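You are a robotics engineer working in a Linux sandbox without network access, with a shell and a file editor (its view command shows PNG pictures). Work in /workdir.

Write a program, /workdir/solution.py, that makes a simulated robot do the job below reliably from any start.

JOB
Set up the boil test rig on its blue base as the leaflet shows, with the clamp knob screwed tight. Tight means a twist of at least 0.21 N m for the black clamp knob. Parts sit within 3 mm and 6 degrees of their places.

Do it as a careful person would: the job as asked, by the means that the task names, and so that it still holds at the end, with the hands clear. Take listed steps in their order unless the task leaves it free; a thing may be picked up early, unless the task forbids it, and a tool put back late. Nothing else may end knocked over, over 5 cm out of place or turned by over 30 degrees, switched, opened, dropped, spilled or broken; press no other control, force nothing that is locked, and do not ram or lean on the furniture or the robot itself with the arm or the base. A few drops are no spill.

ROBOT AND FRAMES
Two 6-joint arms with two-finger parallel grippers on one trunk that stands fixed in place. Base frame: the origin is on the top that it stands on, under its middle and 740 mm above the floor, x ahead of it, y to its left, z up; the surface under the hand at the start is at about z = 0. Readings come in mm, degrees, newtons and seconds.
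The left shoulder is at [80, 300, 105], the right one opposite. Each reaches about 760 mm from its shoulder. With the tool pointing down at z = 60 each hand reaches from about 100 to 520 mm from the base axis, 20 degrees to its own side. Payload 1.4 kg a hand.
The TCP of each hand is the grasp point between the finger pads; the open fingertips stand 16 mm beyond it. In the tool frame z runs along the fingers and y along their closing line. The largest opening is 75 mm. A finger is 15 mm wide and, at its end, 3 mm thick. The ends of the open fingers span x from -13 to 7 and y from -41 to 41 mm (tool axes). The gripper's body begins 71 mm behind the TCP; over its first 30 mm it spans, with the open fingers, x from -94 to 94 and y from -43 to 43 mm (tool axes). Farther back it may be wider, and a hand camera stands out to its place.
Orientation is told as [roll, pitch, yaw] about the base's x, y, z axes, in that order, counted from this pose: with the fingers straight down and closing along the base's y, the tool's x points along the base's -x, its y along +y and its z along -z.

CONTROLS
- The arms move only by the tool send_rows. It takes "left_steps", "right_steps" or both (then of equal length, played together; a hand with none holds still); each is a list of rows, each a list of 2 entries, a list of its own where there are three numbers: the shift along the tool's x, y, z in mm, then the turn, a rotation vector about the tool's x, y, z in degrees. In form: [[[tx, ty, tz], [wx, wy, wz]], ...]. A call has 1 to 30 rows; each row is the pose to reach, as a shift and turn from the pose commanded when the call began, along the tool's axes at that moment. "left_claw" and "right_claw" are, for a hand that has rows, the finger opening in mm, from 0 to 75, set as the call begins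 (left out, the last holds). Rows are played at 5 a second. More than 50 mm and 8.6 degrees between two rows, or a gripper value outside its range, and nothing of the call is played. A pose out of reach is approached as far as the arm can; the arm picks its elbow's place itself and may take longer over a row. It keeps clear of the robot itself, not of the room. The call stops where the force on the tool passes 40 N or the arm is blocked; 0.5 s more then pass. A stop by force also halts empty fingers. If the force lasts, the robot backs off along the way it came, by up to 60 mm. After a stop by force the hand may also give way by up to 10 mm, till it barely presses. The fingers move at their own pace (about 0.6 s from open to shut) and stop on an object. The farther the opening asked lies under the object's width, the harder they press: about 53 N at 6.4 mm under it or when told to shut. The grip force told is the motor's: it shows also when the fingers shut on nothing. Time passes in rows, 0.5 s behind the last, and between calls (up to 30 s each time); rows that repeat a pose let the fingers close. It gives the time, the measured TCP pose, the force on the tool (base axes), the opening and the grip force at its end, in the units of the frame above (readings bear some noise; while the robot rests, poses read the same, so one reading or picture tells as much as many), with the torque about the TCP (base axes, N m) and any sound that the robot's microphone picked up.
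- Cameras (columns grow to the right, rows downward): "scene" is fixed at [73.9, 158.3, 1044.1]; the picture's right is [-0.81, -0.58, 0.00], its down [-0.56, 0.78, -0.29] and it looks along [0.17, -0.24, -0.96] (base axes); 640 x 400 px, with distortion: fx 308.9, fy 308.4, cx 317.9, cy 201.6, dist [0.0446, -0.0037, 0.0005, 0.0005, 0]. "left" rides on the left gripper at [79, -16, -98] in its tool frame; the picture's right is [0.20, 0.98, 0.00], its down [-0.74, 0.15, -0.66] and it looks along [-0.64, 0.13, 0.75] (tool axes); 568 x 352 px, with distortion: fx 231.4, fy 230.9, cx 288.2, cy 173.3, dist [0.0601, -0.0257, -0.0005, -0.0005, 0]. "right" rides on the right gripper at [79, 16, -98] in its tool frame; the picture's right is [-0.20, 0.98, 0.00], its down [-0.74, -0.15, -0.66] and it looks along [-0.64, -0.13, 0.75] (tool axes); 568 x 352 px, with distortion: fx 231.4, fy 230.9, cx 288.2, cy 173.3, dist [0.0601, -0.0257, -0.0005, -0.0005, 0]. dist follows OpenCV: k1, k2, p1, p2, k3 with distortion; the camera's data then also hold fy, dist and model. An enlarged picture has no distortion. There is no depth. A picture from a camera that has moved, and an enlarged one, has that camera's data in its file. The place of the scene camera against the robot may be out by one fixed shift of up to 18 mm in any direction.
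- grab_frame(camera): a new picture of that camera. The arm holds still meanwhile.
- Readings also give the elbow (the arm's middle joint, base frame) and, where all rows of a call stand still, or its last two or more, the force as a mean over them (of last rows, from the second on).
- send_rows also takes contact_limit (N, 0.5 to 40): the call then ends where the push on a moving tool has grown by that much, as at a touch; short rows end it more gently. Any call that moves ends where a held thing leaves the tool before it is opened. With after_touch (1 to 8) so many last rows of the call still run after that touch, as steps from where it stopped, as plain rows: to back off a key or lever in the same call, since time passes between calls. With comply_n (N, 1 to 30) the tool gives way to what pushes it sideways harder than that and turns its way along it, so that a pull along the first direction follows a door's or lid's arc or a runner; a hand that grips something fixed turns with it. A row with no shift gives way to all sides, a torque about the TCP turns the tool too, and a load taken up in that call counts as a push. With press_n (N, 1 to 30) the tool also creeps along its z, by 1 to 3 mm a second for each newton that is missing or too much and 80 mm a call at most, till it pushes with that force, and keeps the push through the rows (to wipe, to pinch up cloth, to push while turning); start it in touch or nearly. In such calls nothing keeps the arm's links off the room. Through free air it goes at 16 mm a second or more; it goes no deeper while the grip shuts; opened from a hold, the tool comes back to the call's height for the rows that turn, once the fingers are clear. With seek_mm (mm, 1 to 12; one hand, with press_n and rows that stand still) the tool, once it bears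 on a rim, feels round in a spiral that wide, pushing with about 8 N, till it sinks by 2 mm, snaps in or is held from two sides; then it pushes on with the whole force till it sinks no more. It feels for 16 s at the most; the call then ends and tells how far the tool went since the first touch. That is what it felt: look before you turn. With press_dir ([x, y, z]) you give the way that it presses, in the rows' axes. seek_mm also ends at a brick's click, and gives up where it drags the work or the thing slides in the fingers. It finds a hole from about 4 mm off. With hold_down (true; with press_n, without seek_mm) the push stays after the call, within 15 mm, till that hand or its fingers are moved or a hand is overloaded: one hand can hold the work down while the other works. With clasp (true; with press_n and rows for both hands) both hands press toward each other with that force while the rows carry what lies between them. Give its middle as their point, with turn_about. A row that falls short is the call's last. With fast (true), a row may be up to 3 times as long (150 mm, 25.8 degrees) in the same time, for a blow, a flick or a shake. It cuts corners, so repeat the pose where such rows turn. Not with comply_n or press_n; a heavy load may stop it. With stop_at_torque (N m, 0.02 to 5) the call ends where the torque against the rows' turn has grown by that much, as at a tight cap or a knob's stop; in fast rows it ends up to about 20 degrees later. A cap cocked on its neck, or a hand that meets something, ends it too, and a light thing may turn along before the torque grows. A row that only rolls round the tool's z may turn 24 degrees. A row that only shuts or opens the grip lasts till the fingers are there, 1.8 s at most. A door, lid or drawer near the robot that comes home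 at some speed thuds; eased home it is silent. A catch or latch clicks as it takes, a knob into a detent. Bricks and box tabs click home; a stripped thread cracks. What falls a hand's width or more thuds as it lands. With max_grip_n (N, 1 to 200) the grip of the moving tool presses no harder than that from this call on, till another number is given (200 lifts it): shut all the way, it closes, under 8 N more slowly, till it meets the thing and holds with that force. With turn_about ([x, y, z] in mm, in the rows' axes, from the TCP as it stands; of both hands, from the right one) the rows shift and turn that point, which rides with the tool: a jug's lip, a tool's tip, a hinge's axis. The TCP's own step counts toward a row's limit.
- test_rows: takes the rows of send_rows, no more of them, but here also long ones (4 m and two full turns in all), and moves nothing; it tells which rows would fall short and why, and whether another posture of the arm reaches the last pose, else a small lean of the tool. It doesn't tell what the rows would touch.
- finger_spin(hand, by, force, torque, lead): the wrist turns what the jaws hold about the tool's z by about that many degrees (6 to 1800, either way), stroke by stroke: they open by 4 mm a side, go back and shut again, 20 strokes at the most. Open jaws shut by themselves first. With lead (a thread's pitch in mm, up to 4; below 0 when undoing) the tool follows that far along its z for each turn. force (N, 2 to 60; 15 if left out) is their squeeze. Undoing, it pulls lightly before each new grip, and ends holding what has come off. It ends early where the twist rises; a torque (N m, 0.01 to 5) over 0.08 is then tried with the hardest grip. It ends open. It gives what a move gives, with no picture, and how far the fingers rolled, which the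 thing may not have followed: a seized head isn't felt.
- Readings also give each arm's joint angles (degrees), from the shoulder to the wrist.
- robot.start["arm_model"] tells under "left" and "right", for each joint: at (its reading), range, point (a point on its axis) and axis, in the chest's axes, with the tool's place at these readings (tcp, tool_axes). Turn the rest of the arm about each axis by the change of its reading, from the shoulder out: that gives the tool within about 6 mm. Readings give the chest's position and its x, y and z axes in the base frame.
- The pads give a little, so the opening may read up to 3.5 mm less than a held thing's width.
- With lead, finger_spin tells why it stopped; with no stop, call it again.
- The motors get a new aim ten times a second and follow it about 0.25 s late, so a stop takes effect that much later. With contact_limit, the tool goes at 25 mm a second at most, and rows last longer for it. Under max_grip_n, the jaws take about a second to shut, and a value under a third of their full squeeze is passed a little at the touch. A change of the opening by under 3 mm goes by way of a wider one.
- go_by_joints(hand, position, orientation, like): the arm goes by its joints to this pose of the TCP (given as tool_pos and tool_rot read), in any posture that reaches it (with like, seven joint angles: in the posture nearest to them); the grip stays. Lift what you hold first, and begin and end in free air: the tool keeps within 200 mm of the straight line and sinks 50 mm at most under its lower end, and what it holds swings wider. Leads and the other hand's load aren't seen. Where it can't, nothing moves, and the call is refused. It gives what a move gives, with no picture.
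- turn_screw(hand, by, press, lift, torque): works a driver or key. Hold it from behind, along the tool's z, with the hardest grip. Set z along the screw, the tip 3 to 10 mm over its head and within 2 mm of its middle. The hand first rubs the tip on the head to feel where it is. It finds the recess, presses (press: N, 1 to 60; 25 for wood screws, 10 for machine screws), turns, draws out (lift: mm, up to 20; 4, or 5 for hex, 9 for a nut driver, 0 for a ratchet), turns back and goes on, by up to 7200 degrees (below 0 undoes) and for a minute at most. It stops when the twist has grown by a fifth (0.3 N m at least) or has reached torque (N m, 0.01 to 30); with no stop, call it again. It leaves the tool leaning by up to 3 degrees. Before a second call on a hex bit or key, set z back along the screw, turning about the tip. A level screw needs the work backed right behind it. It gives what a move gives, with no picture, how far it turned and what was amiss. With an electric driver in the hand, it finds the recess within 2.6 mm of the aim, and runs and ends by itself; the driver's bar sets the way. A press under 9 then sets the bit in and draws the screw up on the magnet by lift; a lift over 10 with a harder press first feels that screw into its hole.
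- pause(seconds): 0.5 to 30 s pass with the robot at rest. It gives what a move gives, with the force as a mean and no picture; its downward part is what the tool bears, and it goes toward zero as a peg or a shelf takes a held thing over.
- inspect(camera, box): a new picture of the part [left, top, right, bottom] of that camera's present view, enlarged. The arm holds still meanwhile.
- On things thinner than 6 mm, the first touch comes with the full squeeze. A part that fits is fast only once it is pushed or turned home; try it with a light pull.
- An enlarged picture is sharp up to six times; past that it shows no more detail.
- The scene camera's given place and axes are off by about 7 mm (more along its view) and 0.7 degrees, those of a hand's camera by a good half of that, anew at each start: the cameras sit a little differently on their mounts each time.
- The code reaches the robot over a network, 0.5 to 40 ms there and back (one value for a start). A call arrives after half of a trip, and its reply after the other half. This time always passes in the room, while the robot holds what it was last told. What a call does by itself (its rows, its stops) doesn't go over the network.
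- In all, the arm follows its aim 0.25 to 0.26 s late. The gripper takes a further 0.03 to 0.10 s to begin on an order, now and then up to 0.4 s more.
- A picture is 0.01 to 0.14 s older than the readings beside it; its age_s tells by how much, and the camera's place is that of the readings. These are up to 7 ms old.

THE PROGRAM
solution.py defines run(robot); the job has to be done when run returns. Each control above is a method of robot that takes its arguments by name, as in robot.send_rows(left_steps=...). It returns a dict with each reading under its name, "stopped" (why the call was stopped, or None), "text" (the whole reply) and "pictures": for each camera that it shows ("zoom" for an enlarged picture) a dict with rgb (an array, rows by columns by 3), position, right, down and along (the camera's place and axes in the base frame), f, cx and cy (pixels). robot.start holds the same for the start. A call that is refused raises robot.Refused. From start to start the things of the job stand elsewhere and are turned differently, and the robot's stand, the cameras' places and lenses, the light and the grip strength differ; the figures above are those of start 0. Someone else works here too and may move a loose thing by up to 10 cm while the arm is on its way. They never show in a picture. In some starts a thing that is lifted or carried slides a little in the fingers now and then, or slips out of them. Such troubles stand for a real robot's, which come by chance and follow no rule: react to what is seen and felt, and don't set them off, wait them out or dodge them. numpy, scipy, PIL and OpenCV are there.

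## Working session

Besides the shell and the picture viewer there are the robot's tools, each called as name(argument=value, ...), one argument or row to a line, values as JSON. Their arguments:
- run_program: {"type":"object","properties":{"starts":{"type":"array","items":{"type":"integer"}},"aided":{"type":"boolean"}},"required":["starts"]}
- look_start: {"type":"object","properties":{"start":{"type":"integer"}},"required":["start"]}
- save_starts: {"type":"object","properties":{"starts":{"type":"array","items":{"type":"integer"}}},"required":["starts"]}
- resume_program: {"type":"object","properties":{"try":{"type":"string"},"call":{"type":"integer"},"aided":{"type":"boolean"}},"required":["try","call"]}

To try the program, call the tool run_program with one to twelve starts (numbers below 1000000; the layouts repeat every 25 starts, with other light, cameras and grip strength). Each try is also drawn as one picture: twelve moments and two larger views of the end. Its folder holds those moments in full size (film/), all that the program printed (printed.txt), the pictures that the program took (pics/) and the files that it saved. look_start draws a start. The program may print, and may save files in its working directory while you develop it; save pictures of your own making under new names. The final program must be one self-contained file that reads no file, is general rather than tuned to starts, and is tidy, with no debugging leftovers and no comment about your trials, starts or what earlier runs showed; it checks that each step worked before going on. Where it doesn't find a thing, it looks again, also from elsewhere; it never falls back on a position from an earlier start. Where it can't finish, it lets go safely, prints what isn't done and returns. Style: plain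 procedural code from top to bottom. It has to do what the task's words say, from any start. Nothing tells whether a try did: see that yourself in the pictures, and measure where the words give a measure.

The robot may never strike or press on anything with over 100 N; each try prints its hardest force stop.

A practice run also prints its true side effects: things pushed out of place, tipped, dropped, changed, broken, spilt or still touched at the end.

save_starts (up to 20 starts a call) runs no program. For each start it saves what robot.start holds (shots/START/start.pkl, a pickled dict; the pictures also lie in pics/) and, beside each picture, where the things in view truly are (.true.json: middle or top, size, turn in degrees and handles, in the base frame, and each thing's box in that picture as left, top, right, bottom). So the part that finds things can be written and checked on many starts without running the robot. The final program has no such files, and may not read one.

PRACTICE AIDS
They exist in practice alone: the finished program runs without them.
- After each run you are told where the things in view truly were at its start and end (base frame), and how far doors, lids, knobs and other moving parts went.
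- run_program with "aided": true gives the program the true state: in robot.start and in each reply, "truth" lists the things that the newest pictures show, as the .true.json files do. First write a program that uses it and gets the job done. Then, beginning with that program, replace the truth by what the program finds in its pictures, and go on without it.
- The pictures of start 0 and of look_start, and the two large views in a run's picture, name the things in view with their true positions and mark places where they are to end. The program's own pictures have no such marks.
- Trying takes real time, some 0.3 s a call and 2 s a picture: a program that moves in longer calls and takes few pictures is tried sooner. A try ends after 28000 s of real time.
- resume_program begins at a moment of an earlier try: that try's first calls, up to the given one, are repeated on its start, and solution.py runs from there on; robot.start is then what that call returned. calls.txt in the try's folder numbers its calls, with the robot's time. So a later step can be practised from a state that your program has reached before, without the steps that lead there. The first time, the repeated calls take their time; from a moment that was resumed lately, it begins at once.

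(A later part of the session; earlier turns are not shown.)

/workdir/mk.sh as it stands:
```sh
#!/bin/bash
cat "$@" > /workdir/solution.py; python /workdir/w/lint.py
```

```bash
cd /workdir; sed -n 1,330p src/j_hand.py
```

```text
# ---------------------------------------------------------------- watching closely
# A track is what is known of one shape's pose: the pose and the information on it, kept up from picture to picture.

SEEN = 0.42
SCATTER = np.vstack([np.zeros(6), np.kron(np.random.default_rng(0).normal(size=(30, 6)), [[1.2], [-1.2]])])


def new_track(shape, T, point, mm, degrees):
    """A track that is loose by so much along and about the axes of T's frame, at this point of that frame."""
    R, lever = T[:3, :3], point - apply(T, shape["middle"])
    rows = np.block([[R, np.radians(np.cross(R.T, lever)).T], [0 * R, R]])
    no_spin = np.diag([0, 0, 0, 0, 0, 20 * shape.get("round", False)])
    return Record(shape=shape, pose=T, known=rows.T @ held_by(mm, degrees) @ rows + no_spin, share=0.0, in_view=0.0, evidence=0.0)


def refit(track, sights, mm, count=400, tries=1):
    """Bring the track up to these sights, seeking its edges within about so many millimetres, from so many first guesses."""
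    pic, C, _ = sights[0]
    middle = track.shape["middle"]
    per_mm = pic["f"] / norm(apply(track.pose, middle) - C[:3, 3])
    reach = np.geomspace(max(mm * per_mm, 3), max(0.5 * per_mm, 2), 4)

    def merit(fit):
        gone = nudge_of(inverse(track.pose) @ fit.pose, middle)
        return fit.share - 0.004 * gone @ track.known @ gone

    starts = SCATTER[:tries] @ np.linalg.cholesky(np.linalg.inv(track.known)).T
    fit = max((fit_pose(track.shape, track.pose, sights, track.known, reach, count, start) for start in starts), key=merit)
    track.share, track.in_view, track.evidence = fit.share, fit.in_view, fit.evidence
    if fit.share > SEEN:
        track.pose = fit.pose
        track.known = np.linalg.inv(np.linalg.inv(track.known + fit.told) + np.linalg.inv(held_by(0.4, 0.25)))
    return fit.share > SEEN


def missing(track, least=SEEN):
    return track.share < least and track.in_view > 0.3


def box_around(kind, T, margin):
    skin = apply(T, kind.skin)
    return corners_around((skin.min(0) + skin.max(0)) / 2, np.ptp(skin, axis=0) / 2 + margin)


def hold_track(arm, looseness=1.0):
    return new_track(arm.load.kind.shape, arm.hold, PINCH, looseness * np.array([1.5, 0.8, 1.5]), looseness * np.array([1.5, 4, 2]))


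def watch_hold(job, arm, track, pics):
    """See how the hand holds its load; if that matches worse than before, it may have slid, and is sought more widely."""
    back = inverse(tool_pose(job, arm))
    sights = [(pic, back @ C, [(shape, back @ T) for shape, T in blockers]) for pic, C, blockers in sights_of(job, pics, arm.load)]
    usual = track.share or 0.68
    refit(track, sights, 3, tries=3 if track.share else 9)
    for looseness, poor in ((3, usual - 0.08), (8, SEEN + 0.06)):
        if track.share < poor:
            wide = hold_track(arm, looseness)
            refit(wide, sights, 4, tries=33)
            track = wide if wide.share > max(track.share + 0.06, SEEN) else track
    arm.hold = track.pose
    return track


# ---------------------------------------------------------------- watching the rig
# A camera tells little along its line of sight, so the free hand watches from the side. While the hands work at the
# rig, each arm's frame is trimmed till the rig lies in its pictures where it is held to be.

SWAYING = (POT_RING, POT, LID, BUNG, PROBE_ARM, KNOB, THERMOMETER)
RIG_CORNERS = corners_around((0, 0, 95), (67, 100, 95))


def trim(job, arm, pics, things):
    """Set the arm's frame, and with it these pictures of its camera, right by the base and the things on it.

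    Where that matches badly, the base may have been pushed over the board, and is sought more widely.
    """
    back, sights = inverse(job.base.pose), sights_of(job, pics, job.base, *things)
    shape = mesh(*[placed(back @ thing.pose, solid) for thing in (job.base, *things) for solid in thing.kind.solids])
    track = arm.rig or new_track(shape, job.base.pose, tool_pose(job, arm)[:3, 3], 2.0, (0.35, 0.35, 0.6))
    track.shape, track.pose = shape, job.base.pose
    refit(track, sights, 2.5 if arm.rig else 5, 1200)
    if track.share < 0.58 and track.in_view > 0.1:
        wide = new_track(shape, job.base.pose, apply(job.base.pose, (*POST, 80)), (7, 7, 1.5), (0.3, 0.3, 4))
        if refit(wide, sights, 6, 300, 41) and refit(wide, sights, 2.5, 1200) and wide.share > track.share + 0.06:
            track = wide
    arm.rig, shift = track, job.base.pose @ inverse(track.pose)
    arm.foot = shift @ arm.foot
    for pic in pics:
        pic["pose"] = shift @ pic["pose"]


def end_trims(job):
    """Undo the trims. The base is loose, so most of what they agree on is taken for a move of its own."""
    middle = apply(job.base.pose, BASE.middle)
    seen = [nudge_of(FOOT[arm.hand] @ inverse(arm.foot), middle) for arm in job.arms.values() if arm.rig]
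    if seen:
        move = np.mean(seen, 0) * (1, 1, 0, 0, 0, 1)
        shift = nudge(move * np.clip(norm(move) / 5, 0.5, 1), middle)
        for thing in (job.base, *job.mounted):
            thing.pose = shift @ thing.pose
    for arm in job.arms.values():
        arm.foot, arm.rig = FOOT[arm.hand], None


def review(job, pics, things):
    """See anew how these mounted things sit, each starting from where the thing that bears it now is."""
    before = {thing: thing.pose for thing in (job.base, *job.mounted)}
    for thing, step in zip(job.mounted, LEAFLET_STEPS):
        bearer = receiver(job, step)
        if thing in things:
            thing.pose = bearer.pose @ between(step.seat, inverse(before[bearer]) @ thing.pose, 0.7)
            track = new_track(thing.kind.shape, thing.pose, thing.pose[:3, 3], (0.6, 0.6, 1.5 if step.kind is KNOB else 0.5), (1.2, 1.2, 2))
            if refit(track, sights_of(job, pics, thing), 2.5, 300) and track.in_view > 0.15:
                thing.pose = track.pose


def watch_rig(job, viewers, points, anew):
    """Close pictures of the points from these hands, in trimmed frames; anew, the things that can sway are reviewed too."""
    close, swaying = [], [thing for thing in job.mounted if thing.kind in SWAYING]
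    for arm in viewers:
        for holder in filter(lambda holder: holder.load, job.arms.values()):
            holder.load.pose = tool_pose(job, holder) @ holder.hold
        pics = [look(job, arm, points), look(job, arm, apply(job.base.pose, RIG_CORNERS))]
        if anew and swaying and arm is not viewers[-1]:
            trim(job, arm, pics, [thing for thing in job.mounted if thing not in swaying])
            review(job, pics, swaying)
        trim(job, arm, pics, job.mounted)
        close.append(pics[0])
    return [{**pic, "grippers": grippers_of(job)} for pic in close]


def post_witness(job, arm, points, tools):
    """Bring the other hand to where it sees the points from the side, clear of this arm at those tool poses.

    A second try at a step is watched from another side than the last. Gives the arms to look with, this one last.
    """
    middle, other = points.mean(0), other_arm(job, arm)
    own = unit(apply(tools[0], arm.given_mount[:3, 3]) - middle)

    def liking(_, q, eyes):
        ways = eyes - middle
        across, anew = (np.linalg.norm(np.cross(unit(ways), way), axis=1) for way in (own, job.watched_from))
        return 5 * np.minimum(across, 0.9) + 4 * anew - np.abs(elevation(ways) - 30) / 20 - np.abs(np.linalg.norm(ways, axis=1) - 250) / 100

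    keep_off = [b for T in tools for b in arm_blocks(arm, solve_joints(arm.foot, T), opening_of(job, arm) + RELEASE_GAP)]
    try:
        take_view(job, best_views(job, [other], points, liking, keep_off=keep_off, margin=28), False)
    except Trouble:
        go_home(job, other)
        return [arm]
    job.watched_from = unit(apply(tool_pose(job, other), other.given_mount[:3, 3]) - middle)
    return [other, arm]


# ---------------------------------------------------------------- taking and setting down

def pinch_height(job, arm):
    return apply(tool_pose(job, arm), PINCH)[2]


def lead_of(job, arm):
    """How far the aim lies below the hand; it grows as the hand presses down."""
    return np.diff(apply(chain(arm.foot, np.array([arm.aim, read_joints(job, arm)]))[-1], PINCH)[:, 2])[0]


def lift(job, arm, T):
    if not glide(job, arm, T, 14.0):
        glide(job, arm, T, 14.0)


def over(thing, T, tool):
    """The tool drawn up along its pads till its fingertips are well clear of the thing at T."""
    depth = apply(T, thing.kind.skin)[:, 2].max() - apply(tool, PINCH)[2]
    return shifted(tool, max(BENCH_RISES[0], depth + 20) * upward(tool))


def first_sight(job, arm, thing):
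    """A track of the thing from close by; it is sought more widely where it matches poorly, and is also tried upside down."""
    kind, T, middle = thing.kind, thing.pose, apply(thing.pose, thing.kind.middle)
    sights = sights_of(job, [look(job, arm, box_around(kind, T, 12))], thing)
    tilt = 1.0 if abs(wrap(angle_between(T[:3, 2], Z), 90)) < 3 and len(leanings(job, middle, kind.radius)) == 1 else 5.0
    track = new_track(kind.shape, T, middle, (4, 4, 2), (tilt, tilt, 1.5 if kind is SCREEN and not job.setbacks else 6))
    refit(track, sights, 3, tries=17)
    if track.share < 0.56:
        wide = new_track(kind.shape, T, middle, (7, 7, 3), (5, 5, 12))
        refit(wide, sights, 4, tries=41)
        track = wide if wide.share > track.share + 0.08 else track
    if 180 in kind.rests:
        turned_over = new_track(kind.shape, track.pose @ nudge(np.r_[0, 0, 0, 180 * X], kind.middle), middle, (3, 3, 2), (2, 2, 3))
        refit(turned_over, sights, 3, tries=5)
        track = turned_over if turned_over.evidence > 1.25 * track.evidence and turned_over.share > track.share else track
    if track.share < max(0.52 - 0.025 * job.setbacks, SEEN) and (track.in_view > 0.3 or job.setbacks < 4):
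        forget(job, thing, middle, "is not where it was")
    return track


def take(job, thing, plan):
    """Come down on the thing, following it in the pictures, and lift it as far as planned; not if it lies otherwise than was thought."""
    arm, kind, up = plan.arm, thing.kind, upward(plan.tool)
    tool_on_part, clear = inverse(thing.pose) @ plan.tool, over(thing, thing.pose, plan.tool)
    go_home(job, other_arm(job, arm))
    travel(job, arm, solve_joints(arm.foot, clear), plan.width + TAKE_GAP)
    track = first_sight(job, arm, thing)
    try:
        for rise in (28, 17, 11):
            if rise < 28:
                refit(track, sights_of(job, [look(job, arm, box_around(kind, thing.pose, 12))], thing), 3, tries=3)
            if missing(track, 0.3):
                forget(job, thing, apply(thing.pose, kind.middle), "is not where it was")
            thing.pose = track.pose
            if max(np.divide(gap(thing.pose @ tool_on_part, plan.tool), (10, 10))) > 1:
                return False
            if not glide(job, arm, shifted(thing.pose @ tool_on_part, rise * up), 10.0):
                raise Trouble(f"the hand could not get down to the {kind.name}")
        for rise in (7.5, 4.5, 2, 0):
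            if not job.stopped and norm(job.reading[arm.hand + "_wrist_force"]) < 11:
                glide(job, arm, shifted(thing.pose @ tool_on_part, rise * up))
        if max(np.divide(gap(tool_pose(job, arm), thing.pose @ tool_on_part), (4, 3))) > 1:
            raise Trouble(f"the fingers could not get round the {kind.name}")
        set_claw(job, arm, 0)
        if opening_of(job, arm) < max(plan.width - 4.5, 0.3) or opening_of(job, arm) > plan.width + 2.5:
            set_claw(job, arm, plan.width + TAKE_GAP)
            raise Trouble(f"the fingers missed the {kind.name}")
        arm.load, arm.hold, arm.held_width, thing.held = thing, inverse(tool_pose(job, arm)) @ thing.pose, opening_of(job, arm), True
        arm.hold[1, 3] -= (arm.hold @ np.append(apply(tool_on_part, PINCH), 1))[1]
        arm.grip_width = plan.width
    finally:
        if not (arm.load and plan.in_place):
            lift(job, arm, clear)
    check_hold(job, arm)
    pic = look(job, arm, box_around(kind, tool_pose(job, arm) @ arm.hold, 14))
    arm.tries_left = 0 if missing(watch_hold(job, arm, hold_track(arm), [pic])) else 3
    return True


def lower(job, arm, T, rises, steer_down_to, push=5.0):
    """Step down through the rises over the tool pose T till something holds the hand up; tells the rise left."""
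    start, goal, arm.slack = lead_of(job, arm), apply(T, PINCH)[2], arm.aim - read_joints(job, arm)
    for before, rise in zip([pinch_height(job, arm) - goal, *rises], rises):
        height = pinch_height(job, arm)
        if rise >= steer_down_to:
            done = glide(job, arm, shifted(T, rise * Z), 6.0)
        else:
            done = trace(job, arm, shifted(T, np.linspace(before * Z, rise * Z, 2 + int(abs(before - rise) / 6))))
        check_hold(job, arm)
        start += np.clip(lead_of(job, arm) - start, 0, 0.1 * abs(height - pinch_height(job, arm)))
        if not done or lead_of(job, arm) - start > push:
            break
    return pinch_height(job, arm) - goal


def let_go(job, arm):
    """Take the push off, and open the fingers just enough."""
    relax(job, arm)
    thing = arm.load
    thing.pose, thing.held, arm.load = tool_pose(job, arm) @ arm.hold, False, None
    set_claw(job, arm, arm.grip_width + RELEASE_GAP)


def set_down(job, arm, tool):
    """Put what the hand holds on the bench, with the tool at about that pose."""
    clear = over(arm.load, tool @ arm.hold, tool)
    travel(job, arm, solve_joints(arm.foot, clear))
    try:
        lower(job, arm, tool, (20, 9, 5, 2, -1, -3, -5), 2, 3.0)
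        let_go(job, arm)
        set_claw(job, arm, arm.grip_width + TAKE_GAP)
    finally:
        lift(job, arm, clear)


# ---------------------------------------------------------------- seating a part

def as_seated(job, step, T):
    """Of the poses that are just like T for the step's part, the one that is turned most like its seat."""
    poses = T @ step.kind.same
    return poses[(poses[:, :3, :3] * seat_of(job, step)[:3, :3]).sum((1, 2)).argmax()]


def at_seat(job, step, T):
    """Is the step's part, at this pose, on its way in?"""
    off = inverse(seat_of(job, step)) @ as_seated(job, step, T)
    return norm(off[:2, 3]) < 7 and -5 < off[2, 3] < step.entry + 6 and angle_between(off[:3, 2], Z) < 12


def misfit(job, step, T):
    """How badly the step's part sits at this pose; up to 1 is good, and 1.35 about the most that will do."""
    seat = receiver(job, step).pose @ step.seat
    point = 90 * X if step.kind in (POT_RING, PROBE_ARM) else step.kind.foot if step.kind is SCREEN else step.kind.middle
    height, tilt = apply(inverse(seat), T[:3, 3])[2], angle_between(T[:3, 2], seat[:3, 2])
    from_place, from_best = (norm((apply(T, point) - apply(goal, point))[:2]) for goal in (place_of(job, step), seat_of(job, step)))
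    aside = min(from_place, from_best + 1)
    return max((height if step.kind is KNOB else abs(height)) / (3.2 if step.kind is PROBE_ARM else 2.2), tilt / 4.5, aside / 2.2)


def put_in(job, arm, step, viewers, drop):
    """Line up what the hand holds by the pictures and lower it; where it is held up, look again and try once more."""
    planned, track = seat_of(job, step) @ inverse(arm.hold), hold_track(arm)
    height = pinch_height(job, arm) - apply(planned, PINCH)[2]
    halts = step.entry + np.array([15, 8, 5.5]) if height > step.entry + 10 else [min(height + 3, step.entry + 5.5)] * 2
    for attempt in range(3):
        for number, rise in enumerate(halts):
            now = tool_pose(job, arm) @ arm.hold
            points = np.vstack([box_around(step.kind, now, 8), box_around(step.kind, shifted(now, -min(rise + 8, 30) * Z), 14)])
            pics = watch_rig(job, viewers, points, number == 0)
            track = watch_hold(job, arm, track, pics)
            review(job, pics, [receiver(job, step)])
            goal = seat_of(job, step) @ inverse(arm.hold)
            if max(np.divide(gap(goal, planned), (12, 8))) > 1:
                raise Trouble(f"the {step.kind.name} has slid in the fingers")
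            glide(job, arm, shifted(goal, rise * Z), 6.0)
            check_hold(job, arm)
        rises = [rise for rise in step.entry + np.r_[3, 0.5, -2, -4.5, -8:-200:-9] if drop + 1.5 < rise < halts[-1]]
        left = lower(job, arm, goal, rises + [drop] + [-1.5, -2.5, -3.5] * int(drop == 0), step.entry - 3, 5.0 + attempt)
        astray = norm((apply(tool_pose(job, arm) @ arm.hold, step.kind.foot) - apply(goal @ arm.hold, step.kind.foot))[:2]) > 5
        if left < drop + 2.5 or (attempt and left < step.entry - 12 and not astray):
            return left
        relax(job, arm)
        if astray:
            break
        halts = [min(left + 7, step.entry + 5.5)] * 2
        glide(job, arm, shifted(goal, halts[0] * Z), 6.0)
    raise Trouble(f"the {step.kind.name} stopped {left:.0f} mm short of its seat")


def check_seat(job, step, thing, viewers):
    """Look whether the thing, now free, sits where it should; only then does it count as mounted."""
    guesses, thing.pose = (seat_of(job, step), thing.pose), seat_of(job, step)
```

```bash
cd /workdir; sed -n 331,640p src/j_hand.py; cat src/z_run.py; cat w/lint.py
```

```text
    pics = watch_rig(job, viewers, box_around(step.kind, thing.pose, 22), True)
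    tracks = [new_track(step.kind.shape, T, T[:3, 3], mm, 2.5) for T, mm in zip(guesses, (1.2, (2.5, 2.5, 4)))]
    for track, tries in zip(tracks, (5, 13)):
        refit(track, sights_of(job, pics, thing), 2.5, tries=tries)
    track = tracks[int(tracks[1].share > tracks[0].share + 0.05)]
    if track.in_view > 0.15:
        if track.share < SEEN:
            forget(job, thing, thing.pose[:3, 3] * (1, 1, 0), "is not in its seat")
        thing.pose = track.pose
        if misfit(job, step, thing.pose) > job.leeway:
            job.leeway = min(job.leeway + 0.2, 1.6)
            raise Trouble(f"the {step.kind.name} sits askew")
    thing.seated = True
    job.mounted.append(thing)


def seat(job, arm, step, tool, drop):
    """Put what the hand holds into its seat, with the tool ending at about that pose, and see that it sits."""
    thing, place = arm.load, seat_of(job, step)
    arm.hold = inverse(tool) @ as_seated(job, step, tool @ arm.hold)
    top = step.entry + 26
    if at_seat(job, step, tool_pose(job, arm) @ arm.hold):
        top = min(top, pinch_height(job, arm) - apply(tool, PINCH)[2] + BENCH_RISES[0])
    else:
        go_home(job, other_arm(job, arm))
        travel(job, arm, solve_joints(arm.foot, shifted(tool, top * Z)))
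    skin = job.dice.permutation(step.kind.skin)[:12]
    points = np.vstack([apply(shifted(place, (min(top, step.entry) + 8) * Z), skin * (1, 1, 0.3) + 0.7 * step.kind.foot),
                        apply(place, skin[:6] * (1, 1, 0) + (2 * step.kind.middle[2] - step.kind.foot[2] + 4) * Z)])
    viewers = post_witness(job, arm, points, shifted(tool, np.linspace(top * Z, drop * Z, 4)))
    try:
        try:
            check_hold(job, arm)
            left = put_in(job, arm, step, viewers, drop)
            let_go(job, arm)
        except Trouble as trouble:
            if arm.load:
                raise
            print(trouble)
            thing.pose, thing.held = tool_pose(job, arm) @ arm.hold, False
            job.things.append(thing)
            set_claw(job, arm, arm.grip_width + RELEASE_GAP)
        lift(job, arm, shifted(tool_pose(job, arm), min(22, apply(tool, PINCH)[2] + top - pinch_height(job, arm)) * Z))
        arm.rig = None
        check_seat(job, step.upright, thing, viewers)
    finally:
        if not arm.load or top > step.entry + 10:
            lift(job, arm, shifted(tool, top * Z))
        end_trims(job)


def only_hold(arm):
    return Record(tools=inverse(arm.hold)[None], widths=np.array([arm.grip_width]), costs=np.zeros(1))


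def put_aside(job, arm):
    """Set what the hand holds on the bench: at one of the rated stops or, failing these, just as it hangs."""
    thing = arm.load
    tool = best_stop(job, arm, thing, only_hold(arm))[2]
    if tool is None:
        turns = np.array([tool_axes(yaw, 20) for yaw in range(0, 360, 45)]) @ arm.hold[:3, :3]
        job.stops = [(0.0, T) for T in free_places(job, thing, turns)]
        tool = best_stop(job, arm, thing, only_hold(arm))[2]
    if tool is None:
        raise Trouble(f"there is no place to set the {thing.kind.name} down")
    job.stops = []
    set_down(job, arm, tool)


def deliver(job, arm, step):
    """Take what the hand holds to its seat or, if this hold won't do for that, to a stop on the bench."""
    check_hold(job, arm)
    thing, now = arm.load, tool_pose(job, arm) @ arm.hold
    if at_seat(job, step, now):
        return seat(job, arm, step, seat_of(job, step) @ inverse(as_seated(job, step, now)) @ tool_pose(job, arm), 0)
    options = [(ways_to_seat(job, arm, thing, only_hold(arm), way_in), way_in) for way_in in [step, *step.slanted]]
    ways, way_in = min(options, key=lambda option: option[0].costs[0] + option[1].cost)
    if ways.costs[0] < (np.inf if job.direct else REGRIP_COST) and (arm.tries_left or thing.kind is SCREEN):
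        arm.tries_left -= 1
        return seat(job, arm, way_in, ways.tools[0], ways.left[0])
    if thing.kind is SCREEN:
        raise Trouble("the draft screen cannot reach its slot in this hold")
    job.stops = job.stops or rate_stops(job, thing, {a: ways_to_seat(job, a, thing, holds_of(a, thing.kind), step).costs for a in job.arms.values()})
    put_aside(job, arm)


# ---------------------------------------------------------------- screwing the knob tight
# The arm cannot point straight down that high, so the hand swings round the stud, stroke by stroke.

KNOB_DOWN = 183.5
FIRM_TWIST = 0.36
USUAL_DRAG = 0.08


def plan_strokes(job, knob):
    """The arm, the tool's pose at the start of a stroke, the width of the knob there, and the stroke's angle."""
    best = Record(cost=np.inf)
    for arm in job.arms.values():
        holds = holds_of(arm, KNOB)
        for stroke in (120, 105, 90, 75, 60, 45):
            ways = ways_at(job, arm, knob, holds, knob.pose, np.array([25.0, 0, -8]), drop=-8, stroke=stroke)
            costs = ways.costs + holds.costs + 400 / stroke
            if costs.min() < best.cost:
                best = Record(arm=arm, tool=ways.tools[costs.argmin()], width=holds.widths[costs.argmin()], stroke=stroke, cost=costs.min())
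    if best.cost == np.inf:
        raise Trouble("there is no way to turn the knob")
    best.drags, best.sways = {}, np.zeros((best.stroke + 1, 3))
    return best


def twist_felt(job, arm, axis):
    lever = (tool_pose(job, arm)[:3, 3] - axis) / 1000
    return job.reading[arm.hand + "_torque"][2] + np.cross(lever, job.reading[arm.hand + "_wrist_force"])[2]


def yielding(job, arm):
    """A level shift that takes off the hand's sideways push on what it grips; the base would slide under little."""
    force = np.multiply(job.reading[arm.hand + "_wrist_force"], (1, 1, 0))
    return 0.45 * unit(force) * np.clip(norm(force) - 1.0, 0, 8)


def turn_once(job, plan, axis, leap):
    """One clockwise stroke in leaps, and in small steps once the knob resists; gives the angle and whether it is firm.

    The plan keeps what earlier strokes met at each angle: the sideways shift that they had to give, and the twist
    of the arm's own friction; only the twist beyond that counts.
    """
    arm, angle, start, twists = plan.arm, 0, tool_pose(job, plan.arm), [0.0]
    while angle < plan.stroke:
        goal = min(angle + 4 if twists[-1] > 0.15 else (angle // leap + 1) * leap, plan.stroke)
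        angles = [*np.linspace(angle, goal, 1 + math.ceil((goal - angle) / 6)), goal]
        poses = np.array([shifted(turned(start, -Z * a, axis), plan.sways[round(a)]) for a in angles])
        done = trace(job, arm, [poses[0], *shifted(poses[1:], yielding(job, arm))])
        plan.sways += np.outer((np.arange(plan.stroke + 1) - angle).clip(0, goal - angle) / 80, yielding(job, arm))
        angle, felt, before = goal, twist_felt(job, arm, axis), plan.drags.setdefault(round(goal / 15), [USUAL_DRAG] * 2)
        twists.append(felt - np.median(before))
        before += [felt] if twists[-1] < 0.1 and leap > 10 else []
        if not done or np.mean(twists[-3:]) > FIRM_TWIST or min(twists[-7:]) > 0.7 * FIRM_TWIST:
            return angle, done
    return angle, False


def watch_knob(job, viewers, knob):
    """See how high the knob stands on the stud."""
    end_trims(job)
    rest(job, 1.2)
    pics = watch_rig(job, viewers, box_around(KNOB, knob.pose, 22), False)
    track = new_track(KNOB.shape, knob.pose, knob.pose[:3, 3], (0.4, 0.4, 1.5), 1.0)
    refit(track, sights_of(job, pics, knob), 2, tries=7)
    height = apply(inverse(job.base.pose), track.pose[:3, 3])[2]
    knob.pose = job.base.pose @ pose((*POST, height))
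    if missing(track) and height > KNOB_DOWN + 5 and job.setbacks > 1:
        job.mounted.remove(knob)
        forget(job, knob, knob.pose[:3, 3] * (1, 1, 0), "has left the stud")
    return height


def tighten(job, knob):
    """Turn the knob down its thread till it is home and resists firmly in two strokes running."""
    height = apply(inverse(job.base.pose), knob.pose[:3, 3])[2]
    knob.pose = job.base.pose @ pose((*POST, height))
    plan = plan_strokes(job, knob)
    arm, tool_on_knob = plan.arm, inverse(knob.pose) @ plan.tool
    go_home(job, other_arm(job, arm))
    travel(job, arm, solve_joints(arm.foot, shifted(plan.tool, 25 * Z)), plan.width + TAKE_GAP)
    swept = [turned(shifted(plan.tool, rise * Z), -Z * a, knob.pose[:3, 3]) for rise in (-8, 20) for a in np.linspace(0, plan.stroke, 5)]
    viewers = post_witness(job, arm, apply(knob.pose, corners_around((0, 0, 0), (20, 20, 10))), swept)
    try:
        glide(job, arm, shifted(plan.tool, 14 * Z))
        strayed, firm = 0.0, False
        for stroke in range(round(9 * 360 / plan.stroke)):
            if stroke % 3 == 0 or strayed > 2.2 or firm:
                height = watch_knob(job, viewers, knob)
            start, axis = knob.pose @ tool_on_knob, knob.pose[:3, 3]
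            for _ in range(2 + (stroke == 0)):
                glide(job, arm, start)
            set_claw(job, arm, 0)
            start = tool_pose(job, arm)
            if abs(opening_of(job, arm) - plan.width) > 4 or norm((apply(start, PINCH) - axis)[:2]) > 6:
                raise Trouble("the fingers missed the knob")
            axis = axis + start[:3, 1] * (start[:3, 1] @ (apply(start, PINCH) - axis))
            was_firm = firm
            angle, firm = turn_once(job, plan, axis, 6 if firm else 35 if height > KNOB_DOWN + 3.5 else 15)
            strayed = norm((apply(tool_pose(job, arm), PINCH) - knob.pose[:3, 3])[:2])
            set_claw(job, arm, plan.width + TAKE_GAP)
            if firm and was_firm and height < KNOB_DOWN + 3.5:
                job.tight = True
                return
            trace(job, arm, [turned(start, -Z * a, axis) for a in np.linspace(angle, 0, 1 + math.ceil(angle / 7.5))])
    finally:
        set_claw(job, arm, plan.width + TAKE_GAP)
        lift(job, arm, shifted(tool_pose(job, arm), 25 * Z))
        end_trims(job)
    raise Trouble("the knob did not come tight")


# ---------------------------------------------------------------- the job

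def inspect_thing(job, thing):
    """Look closely at the thing, steeply, but not so steeply that its top could pass for its bottom."""
    place = apply(thing.pose, thing.kind.middle)

    def liking(arm, q, eyes):
        ways = eyes - place
        return -np.abs(elevation(ways) - 63) / 10 - np.abs(np.linalg.norm(ways, axis=1) - 260) / 60

    points = corners_around(place, (55, 55, 0))
    scan(job, take_view(job, best_views(job, list(job.arms.values()), points, liking, thing, checks=12)), thing)


def take_stock(job, side=0 * X):
    """Forget where the loose parts lay, and look over the bench till none is lacking; after setbacks, over all of it."""
    job.things = [thing for thing in job.things if thing.seated or thing.held or thing.kind is SCREEN]
    survey(job, bench_spots(job), lambda: not job.setbacks and not any(lacking(job, kind) for kind in COLOURS), side)


def locate(job, kind):
    """The loose things of this kind that were seen just now; looks near, then everywhere, then from other sides."""
    if kind is SCREEN:
        return loose(job, kind) or [new_thing(job, SCREEN, job.bench @ T) for T in HOLDERS]
    for side in (0 * X, 0 * X, Y, -Y, X):
        for thing in sorted(loose(job, kind), key=lambda thing: -thing.belief):
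            job.last_place = apply(thing.pose, kind.middle)
            inspect_thing(job, thing)
            found = [t for t in loose(job, kind) if norm(t.pose[:3, 3] - job.last_place) < 140]
            if found:
                job.last_place = None
                return found
        if job.last_place is None:
            take_stock(job, side)
        else:
            spots, place, job.last_place = bench_spots(job), job.last_place, None
            survey(job, spots[np.linalg.norm(spots - place, axis=1) < 200], lambda: not lacking(job, kind), side)
    job.setbacks += 4
    raise Trouble(f"the {kind.name} was not found")


def fetch(job, step):
    """Take the step's part: where it sits askew in its seat, or else from the bench."""
    askew = [thing for thing in loose(job, step.kind) if at_seat(job, step, thing.pose)]
    found = askew or locate(job, step.kind)
    for _ in range(3):
        plans = [(plan_take(job, thing, step, bool(askew)), thing) for thing in found]
        plan, thing = min(plans, key=lambda entry: entry[0].cost)
        thing.belief = 0.0
        if plan.cost == np.inf:
            raise Trouble(f"there is no way to take the {step.kind.name}")
        job.stops, job.direct = plan.stops, plan.direct
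        if take(job, thing, plan):
            return
    raise Trouble(f"the {step.kind.name} does not lie as it seemed")


def holders(job):
    return [arm for arm in job.arms.values() if arm.load]


def mount(job, step):
    """Carry out one step of the leaflet, starting afresh from how things stand after each setback."""
    job.setbacks, job.leeway, job.watched_from = 0, 1.0, np.zeros(3)
    for _ in range(24):
        try:
            if len(job.mounted) > LEAFLET_STEPS.index(step):
                if step.kind is KNOB:
                    tighten(job, job.mounted[-1])
                return
            if holders(job):
                deliver(job, holders(job)[0], step)
            else:
                fetch(job, step)
        except (Trouble, job.robot.Refused) as trouble:
            job.setbacks += 1
            print(trouble)
            if job.setbacks > 17:
                break
            if job.setbacks % 6 == 0 and not holders(job):
                take_stock(job)
    raise Trouble(f"the {step.kind.name} could not be put in place")


def get_ready(job):
    raise_hands(job)
    first = find_base(job)
    park_arms(job)
    for arm in (first, other_arm(job, first)):
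        calibrate(job, arm)
    find_leaflet(job)
    for T in HOLDERS:
        new_thing(job, SCREEN, job.bench @ T)
    take_stock(job)


def withdraw(job):
    """Set down what a hand still holds, and take both hands away from the rig."""
    for _ in range(3):
        for arm in job.arms.values():
            try:
                if arm.load:
                    put_aside(job, arm)
                go_home(job, arm)
            except Trouble as trouble:
                job.setbacks += 1
                print(trouble)


def run(robot):
    job = new_job(robot)
    try:
        get_ready(job)
        for step in LEAFLET_STEPS:
            mount(job, step)
    except (Trouble, robot.Refused) as trouble:
        print(trouble)
    withdraw(job)
    undone = [f"mount the {step.kind.name}" for step in LEAFLET_STEPS[len(job.mounted):]] + ["tighten the knob"] * (not job.tight)
    print("Not done: " + ", ".join(undone) if undone else "The rig is set up and its knob is tight.")
import sys,ast,builtins,symtable
src=open('/workdir/solution.py').read(); top=symtable.symtable(src,'s','exec')
defined={s.get_name() for s in top.get_symbols() if s.is_assigned() or s.is_imported() or s.is_namespace()}|set(dir(builtins)); used=set()
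def walk(t):
    for s in t.get_symbols():
        if s.is_referenced() and (s.is_global() or t is top):
            used.add(s.get_name())
            if s.get_name() not in defined: print('UNDEFINED',s.get_name(),'in',t.get_name())
    for c in t.get_children(): walk(c)
walk(top)
if 'run' not in defined: print('NO run()')
if len(sys.argv)>1: print('unused:',sorted(defined-used-set(dir(builtins))))
```

```bash
cd /workdir; ./mk.sh src/*.py; python w/lint.py x; awk '{l=length($0); if(l>150)a++; else if(l>140)b++; else if(l>130)c++; else if(l>120)d++} END{print a,b,c,d}' solution.py; awk 'length($0)>130 {print FILENAME":"FNR": "length($0)}' src/*.py | tr '\n' ' '; cat w/ed.py; ls runs | tail -15; ls runs/039_start126 runs/039_start126/* | head -30; which black yapf autopep8 ruff flake8 pycodestyle; nproc
```

```text
unused: ['finger_beads', 'run', 'slanted']
2 5 35 69
src/c_fit.py:112: 132 src/d_parts.py:24: 137 src/d_parts.py:45: 131 src/d_parts.py:80: 136 src/d_parts.py:89: 137 src/d_parts.py:104: 139 src/d_parts.py:117: 133 src/e_space.py:10: 138 src/e_space.py:30: 135 src/e_space.py:111: 136 src/e_space.py:131: 135 src/e_space.py:139: 134 src/f_motion.py:51: 135 src/f_motion.py:156: 143 src/g_view.py:41: 139 src/g_view.py:73: 139 src/g_view.py:104: 139 src/g_view.py:131: 141 src/g_view.py:187: 142 src/g_view.py:220: 137 src/g_view.py:256: 131 src/g_view.py:257: 152 src/g_view.py:263: 156 src/g_view.py:264: 134 src/h_survey.py:15: 133 src/h_survey.py:90: 136 src/h_survey.py:220: 139 src/i_plan.py:20: 145 src/i_plan.py:38: 131 src/i_plan.py:54: 131 src/i_plan.py:140: 137 src/j_hand.py:48: 132 src/j_hand.py:54: 131 src/j_hand.py:114: 140 src/j_hand.py:145: 140 src/j_hand.py:191: 131 src/j_hand.py:200: 137 src/j_hand.py:226: 133 src/j_hand.py:293: 132 src/j_hand.py:413: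 149 src/j_hand.py:434: 140 src/j_hand.py:496: 137 def sub(f,a,b):
    f=[p for p in __import__('glob').glob('/workdir/src/%s_*.py'%f)][0] if len(f)==1 else f
    s=open(f).read(); assert a in s,(f,a); open(f,'w').write(s.replace(a,b,1))
def cut(f,a,b,new):
    """replace from the start of a up to the start of b (b None: to the end)"""
    f=[p for p in __import__('glob').glob('/workdir/src/%s_*.py'%f)][0] if len(f)==1 else f
    s=open(f).read(); i=s.index(a); j=len(s) if b is None else s.index(b,i+1); open(f,'w').write(s[:i]+new+s[j:])
037_start121
037_start123
038_start110
039_start126
039_start129
039_start130
039_start131
039_start132
039_start133
039_start137
039_start138
039_start140
039_start143
039_start144
039_start147
runs/039_start126/calls.txt
runs/039_start126/ck_0_103.pkl
runs/039_start126/ck_10_817.pkl
runs/039_start126/ck_11_915.pkl
runs/039_start126/ck_12_1498.pkl
runs/039_start126/ck_13_1567.pkl
runs/039_start126/ck_14_1624.pkl
runs/039_start126/ck_1_165.pkl
runs/039_start126/ck_2_229.pkl
runs/039_start126/ck_3_292.pkl
runs/039_start126/ck_4_356.pkl
runs/039_start126/ck_5_449.pkl
runs/039_start126/ck_6_556.pkl
runs/039_start126/ck_7_628.pkl
runs/039_start126/ck_8_690.pkl
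runs/039_start126/ck_9_755.pkl
runs/039_start126/film.png
runs/039_start126/log_000.pkl
runs/039_start126/log_001.pkl
runs/039_start126/log_002.pkl
runs/039_start126/log_003.pkl
runs/039_start126/log_004.pkl
runs/039_start126/log_005.pkl
runs/039_start126/log_006.pkl
runs/039_start126/log_007.pkl
runs/039_start126/log_008.pkl
runs/039_start126/log_009.pkl
runs/039_start126/log_010.pkl
runs/039_start126/log_011.pkl
runs/039_start126/out.txt
2which: no black in (/usr/local/sbin:/usr/local/bin:/usr/sbin:/usr/bin:/sbin:/bin)
which: no yapf in (/usr/local/sbin:/usr/local/bin:/usr/sbin:/usr/bin:/sbin:/bin)
which: no autopep8 in (/usr/local/sbin:/usr/local/bin:/usr/sbin:/usr/bin:/sbin:/bin)
which: no ruff in (/usr/local/sbin:/usr/local/bin:/usr/sbin:/usr/bin:/sbin:/bin)
which: no flake8 in (/usr/local/sbin:/usr/local/bin:/usr/sbin:/usr/bin:/sbin:/bin)
which: no pycodestyle in (/usr/local/sbin:/usr/local/bin:/usr/sbin:/usr/bin:/sbin:/bin)
```

```bash
cd /workdir; cat exp/wrap.py exp/e12.py exp/log.py; tail -c 2500 runs/039_start126/out.txt
```

```text
def run(robot):
    try: run2(Counted(robot))
    except Trouble as t: builtins.print('GAVE UP',t)
    except Exception: builtins.print(''.join(traceback.format_exc().splitlines(True)[-7:]))
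    finally: save()
def run2(robot):
    job=new_job(robot)
    try:
        get_ready(job); job.wide_views.clear()
        print(job.reading['time'],job.base.pose[:2,3],len(loose(job)))
        for i,st in enumerate(LEAFLET_STEPS):
            checkpoint(job,i); mount(job,st)
        builtins.print('ALL DONE',job.reading['time'])
    except Trouble as t: builtins.print('GAVE UP',t)
    withdraw(job)
    keep('end',state=state(job))

# ---- development logging (not part of the final program)
import pickle, time, traceback, os, sys, builtins
np.set_printoptions(precision=2,suppress=True,linewidth=200)
LOG=[]; COUNT=[0]; OUT=open('out.txt','w',buffering=1)
def print(*a,**k): builtins.print(*a,file=OUT,**k); OUT.flush()
def flush():
    pickle.dump(LOG,open('log_%03d.pkl'%((COUNT[0]-1)//200),'wb')); LOG.clear()
def keep(tag,**kw):
    LOG.append(dict(tag=tag,**kw)); COUNT[0]+=1
    if len(LOG)==200: flush()
def pack(pic):
    p={k:v for k,v in pic.items() if k in('f','centre','size','pose','joints')}
    p['jpg']=cv2.imencode('.jpg',pic['rgb'],[cv2.IMWRITE_JPEG_QUALITY,93,cv2.IMWRITE_JPEG_SAMPLING_FACTOR,cv2.IMWRITE_JPEG_SAMPLING_FACTOR_444])[1]; p['hand']=pic['arm'].hand
    return p
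def state(job):
    return dict(time=job.reading['time'],things=[(t.kind.name,t.pose,t.held,t.seated) for t in job.things],bench=job.bench,setbacks=job.setbacks,
      arms={h:dict(error=a.error,given_mount=a.given_mount,tool=tool_pose(job,a),opening=opening_of(job,a),hold=a.hold,aim=a.aim,home=a.home,foot=a.foot,load=a.load and job.things.index(a.load)) for h,a in job.arms.items()})
def slim(r): return {k:v for k,v in r.items() if k not in('text','pictures')}
_look=look
def look(job,arm,*a,**k):
    p=_look(job,arm,*a,**k); p['n']=COUNT[0]; keep('pic',by=sys._getframe(1).f_code.co_name,pic=pack(p),state=state(job),reading=slim(job.reading),call=job.robot.calls); return p
_play=play
def play(job,arm,aims,*a,**k):
    done=_play(job,arm,aims,*a,**k); f=sys._getframe(1); by=[]
    while f and len(by)<4: by.append(f.f_code.co_name); f=f.f_back
    keep('play',by=by,hand=arm.hand,aims=aims,args=a,kw=k,reading=slim(job.reading),text=' '.join(x for x in job.reading['text'].split('\n') if x.startswith('heard')),tool=tool_pose(job,arm),call=job.robot.calls)
    if not done: print('  STOP',job.reading['time'],by[:3],job.stopped)
    return done
def save():
    print('cpu %.0f'%time.process_time())
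    if LOG: flush()
import types
class Counted:
    def __init__(s,robot): s.robot,s.calls,s.start,s.Refused=robot,0,robot.start,robot.Refused
    def __getattr__(s,name):
        def call(**k):
            s.calls+=1; r=getattr(s.robot,name)(**k)
            if name=='send_rows' and (r['stopped'] or 'short by' in r['text']) or name=='go_by_joints' or 'heard' in r['text']:
                keep('said',call=s.calls,name=name,time=r.get('time'),text=' | '.join(x for x in r['text'].split('\n') if not x.startswith(('left_','right_','chest','time','left joints','right joints'))))
            return r
        return call
_KINDS={k.name:k for k in [BASE,LEAFLET]+[st.kind for st in LEAFLET_STEPS]}
def checkpoint(job,name):
    class P(pickle.Pickler):
        def persistent_id(s,o):
            if o is job.robot: return 'robot'
            if o is job.wide_views: return 'none'
            if isinstance(o,Record) and _KINDS.get(getattr(o,'name',None)) is o: return o.name
        def reducer_override(s,o):
            return (types.SimpleNamespace,(),o.__dict__) if isinstance(o,Record) else NotImplemented
    job.stops=[]; job.reading=slim(job.reading)
    with open(f'ck_{name}_{job.robot.calls}.pkl','wb') as f: P(f).dump(job)
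def restore(robot,path):
    class U(pickle.Unpickler):
        def persistent_load(s,p): return robot if p=='robot' else [] if p=='none' else _KINDS[p]
        def find_class(s,m,n): return Record if n=='SimpleNamespace' else super().find_class(m,n)
    job=U(open(path,'rb')).load()
    for t in job.things: t.__dict__.setdefault('belief',0)
    return job

_refit=refit
def refit(track,sights,mm,count=400,tries=1):
    before=track.pose; ok=_refit(track,sights,mm,count,tries); by=sys._getframe(1).f_code.co_name
    kind=next((k.name for k in [BASE]+[st.kind for st in LEAFLET_STEPS] if k.shape is track.shape),None)
    tag={'first_sight':'take','watch_hold':'hold','check_seat':'seated','watch_knob':'knob'}.get(by,by)
    if kind: keep(tag,n=sights[0][0]['n'],ns=[s[0]['n'] for s in sights],kind=kind,before=before,pose=track.pose,share=track.share,in_view=track.in_view,tries=tries)
    if tag=='seated': SEATED.append(track)
    if by=='trim' and tries>20: print('   wide trim %.2f'%track.share,np.round(nudge_of(inverse(before)@track.pose,np.array([*POST,80])),1))
    return ok
SEATED=[]
_trim=trim
def trim(job,arm,pics,things):
    _trim(job,arm,pics,things); keep('trim',n=pics[0]['n'],hand=arm.hand,share=arm.rig.share,in_view=arm.rig.in_view,off=nudge_of(FOOT[arm.hand]@inverse(arm.foot),apply(job.base.pose,(0,0,80))))
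_take=take
def take(job,thing,plan):
    print(f"{job.reading['time']:.0f} s {thing.kind.name} {plan.arm.hand[0]} {plan.cost:.1f} {'' if plan.direct else 'regrip'} ",end=''); keep('grip',kind=thing.kind.name,width=plan.width,state=state(job)); ok=_take(job,thing,plan); ok or print("  ! lies otherwise"); return ok
_put_in=put_in
def put_in(job,arm,step,viewers,drop):
    left=_put_in(job,arm,step,viewers,drop); print(f"   left {left:.1f}/{drop:.0f} {len(viewers)}",end=''); return left
_lower=lower
def lower(job,arm,T,rises,steer,push=5.0):
    left=_lower(job,arm,T,rises,steer,push); keep('lower',left=left,rises=np.round(rises,1),off=apply(tool_pose(job,arm)@arm.hold,arm.load.kind.foot)-apply(T@arm.hold,arm.load.kind.foot))
    if left>max(min(rises),0)+2.5: print(f'   held up at {left:.1f}',end='')
    return left
_misfit=misfit
def misfit(job,step,T):
    m=_misfit(job,step,T); t=max(SEATED[-2:],key=lambda t:t.share)
    print(f"   seen {t.share:.2f} {t.in_view:.2f} misfit {m:.1f}",np.round(nudge_of(inverse(job.base.pose@step.place)@T,step.kind.middle),1)[:5 if len(step.kind.same)>=ROUND else 6]); return m
_plan_strokes=plan_strokes
def plan_strokes(job,knob):
    p=_plan_strokes(job,knob); print(f"{job.reading['time']:.0f} s strokes of {p.stroke} {p.arm.hand} cost {p.cost:.1f}"); return p
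TW=[]
_twist_felt=twist_felt
def twist_felt(job,arm,axis):
    t=_twist_felt(job,arm,axis); TW.append(t); keep('twist',felt=t,off=apply(tool_pose(job,arm),PINCH)-axis); return t
_turn_once=turn_once
def turn_once(job,plan,axis,leap):
    TW.clear(); a,firm=_turn_once(job,plan,axis,leap); keep('sway',sways=plan.sways[::15].copy())
    if firm or a<plan.stroke: print('   firm' if firm else '   cut',a,np.round(TW[-7:],2),'z %.1f'%apply(inverse(job.base.pose),axis)[2])
    return a,firm
def _said(s,*a): Exception.__init__(s,*a); builtins.print('  !',end=' ',file=OUT) if sys._getframe(1).f_code.co_name not in('find_path','take_view') else 0
Trouble.__init__=_said
165.8 [ 313.49 -120.59] 15
177 s heat tile l 2.6     left -0.7/0 2   seen 0.86 1.00 misfit 0.1 [ 0.   0.   0.2 -0.  -0.1]
242 s burner r 1.6     left -0.8/0 2   seen 0.80 0.92 misfit 0.3 [-0.2  0.6  0.6  1.   0.8]
312 s wick l 2.7     left -0.6/0 2   seen 0.74 0.73 misfit 0.6 [ 0.8 -1.1 -0.7  0.1 -0.5]
380 s simmer ring l 1.4     left -1.5/0 2   seen 0.84 0.75 misfit 0.5 [ 1.1  0.1 -0.3 -0.2 -0.1]
456 s spacer l 12.2     held up at 158.7   held up at 10.8   left 10.8/8 2   seen 0.88 0.75 misfit 0.1 [ 0.3 -0.1  0.   0.1  0.3  0.4]
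563 s pot ring r 7.4 regrip 614 s pot ring l 1.4     left -0.8/0 2   seen 0.64 0.72 misfit 0.7 [-0.1 -0.1 -1.  -0.9  2.6  0.1]
699 s spacer r 0.8     left 0.3/0 2   seen 0.76 0.82 misfit 0.4 [ 0.3 -0.3  0.8 -0.5  0.1 -1.1]
776 s pot l 0.1     left -0.4/0 2   seen 0.75 0.88 misfit 0.5 [ 0.4 -1.  -1.4  0.   2.2]
840 s lid r 4.8     left -1.4/0 2   seen 0.77 0.91 misfit 0.2 [ 2.2  0.2 -2.2  0.4  2.1]
908 s bung r 2.9     left -1.3/0 2   seen 0.90 0.88 misfit 0.2 [ 1.9  0.2 -2.2  0.   2.3]
969 s probe arm r 7.2 regrip 1022 s probe arm l 1.5     left -0.3/0 2   seen 0.75 0.92 misfit 0.8 [ 0.1 -0.7 -1.3 -0.7  3.5 -0. ]
1091 s knob r 1.4     left -1.4/0 2   seen 0.60 1.00 misfit 0.3 [ 0.1 -0.7 -0.9  0.4 -0.1]
1153 s strokes of 105 right cost 5.5
  ! the knob did not come tight
1780 s strokes of 105 right cost 6.1
   firm 92 [0.31 0.26 0.24 0.32 0.51 0.31 0.56] z 183.7
   firm 14 [0.72 0.48 0.74] z 183.5
1885 s thermometer r 4.3     left -0.0/0 2   seen 0.67 0.61 misfit 0.5 [ 0.7 -0.   0.3  2.1 -0.6]
1949 s draft screen l 2.2     left -0.8/0 2   seen 0.81 0.70 misfit 0.2 [-0.4 -0.5  0.1  0.3 -0.1  0. ]
2008 s draft screen l 1.5     left -0.8/0 2   seen 0.79 0.79 misfit 0.4 [ 0.3 -0.1  0.3 -0.2  1.3  0.4]
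cpu 249
```

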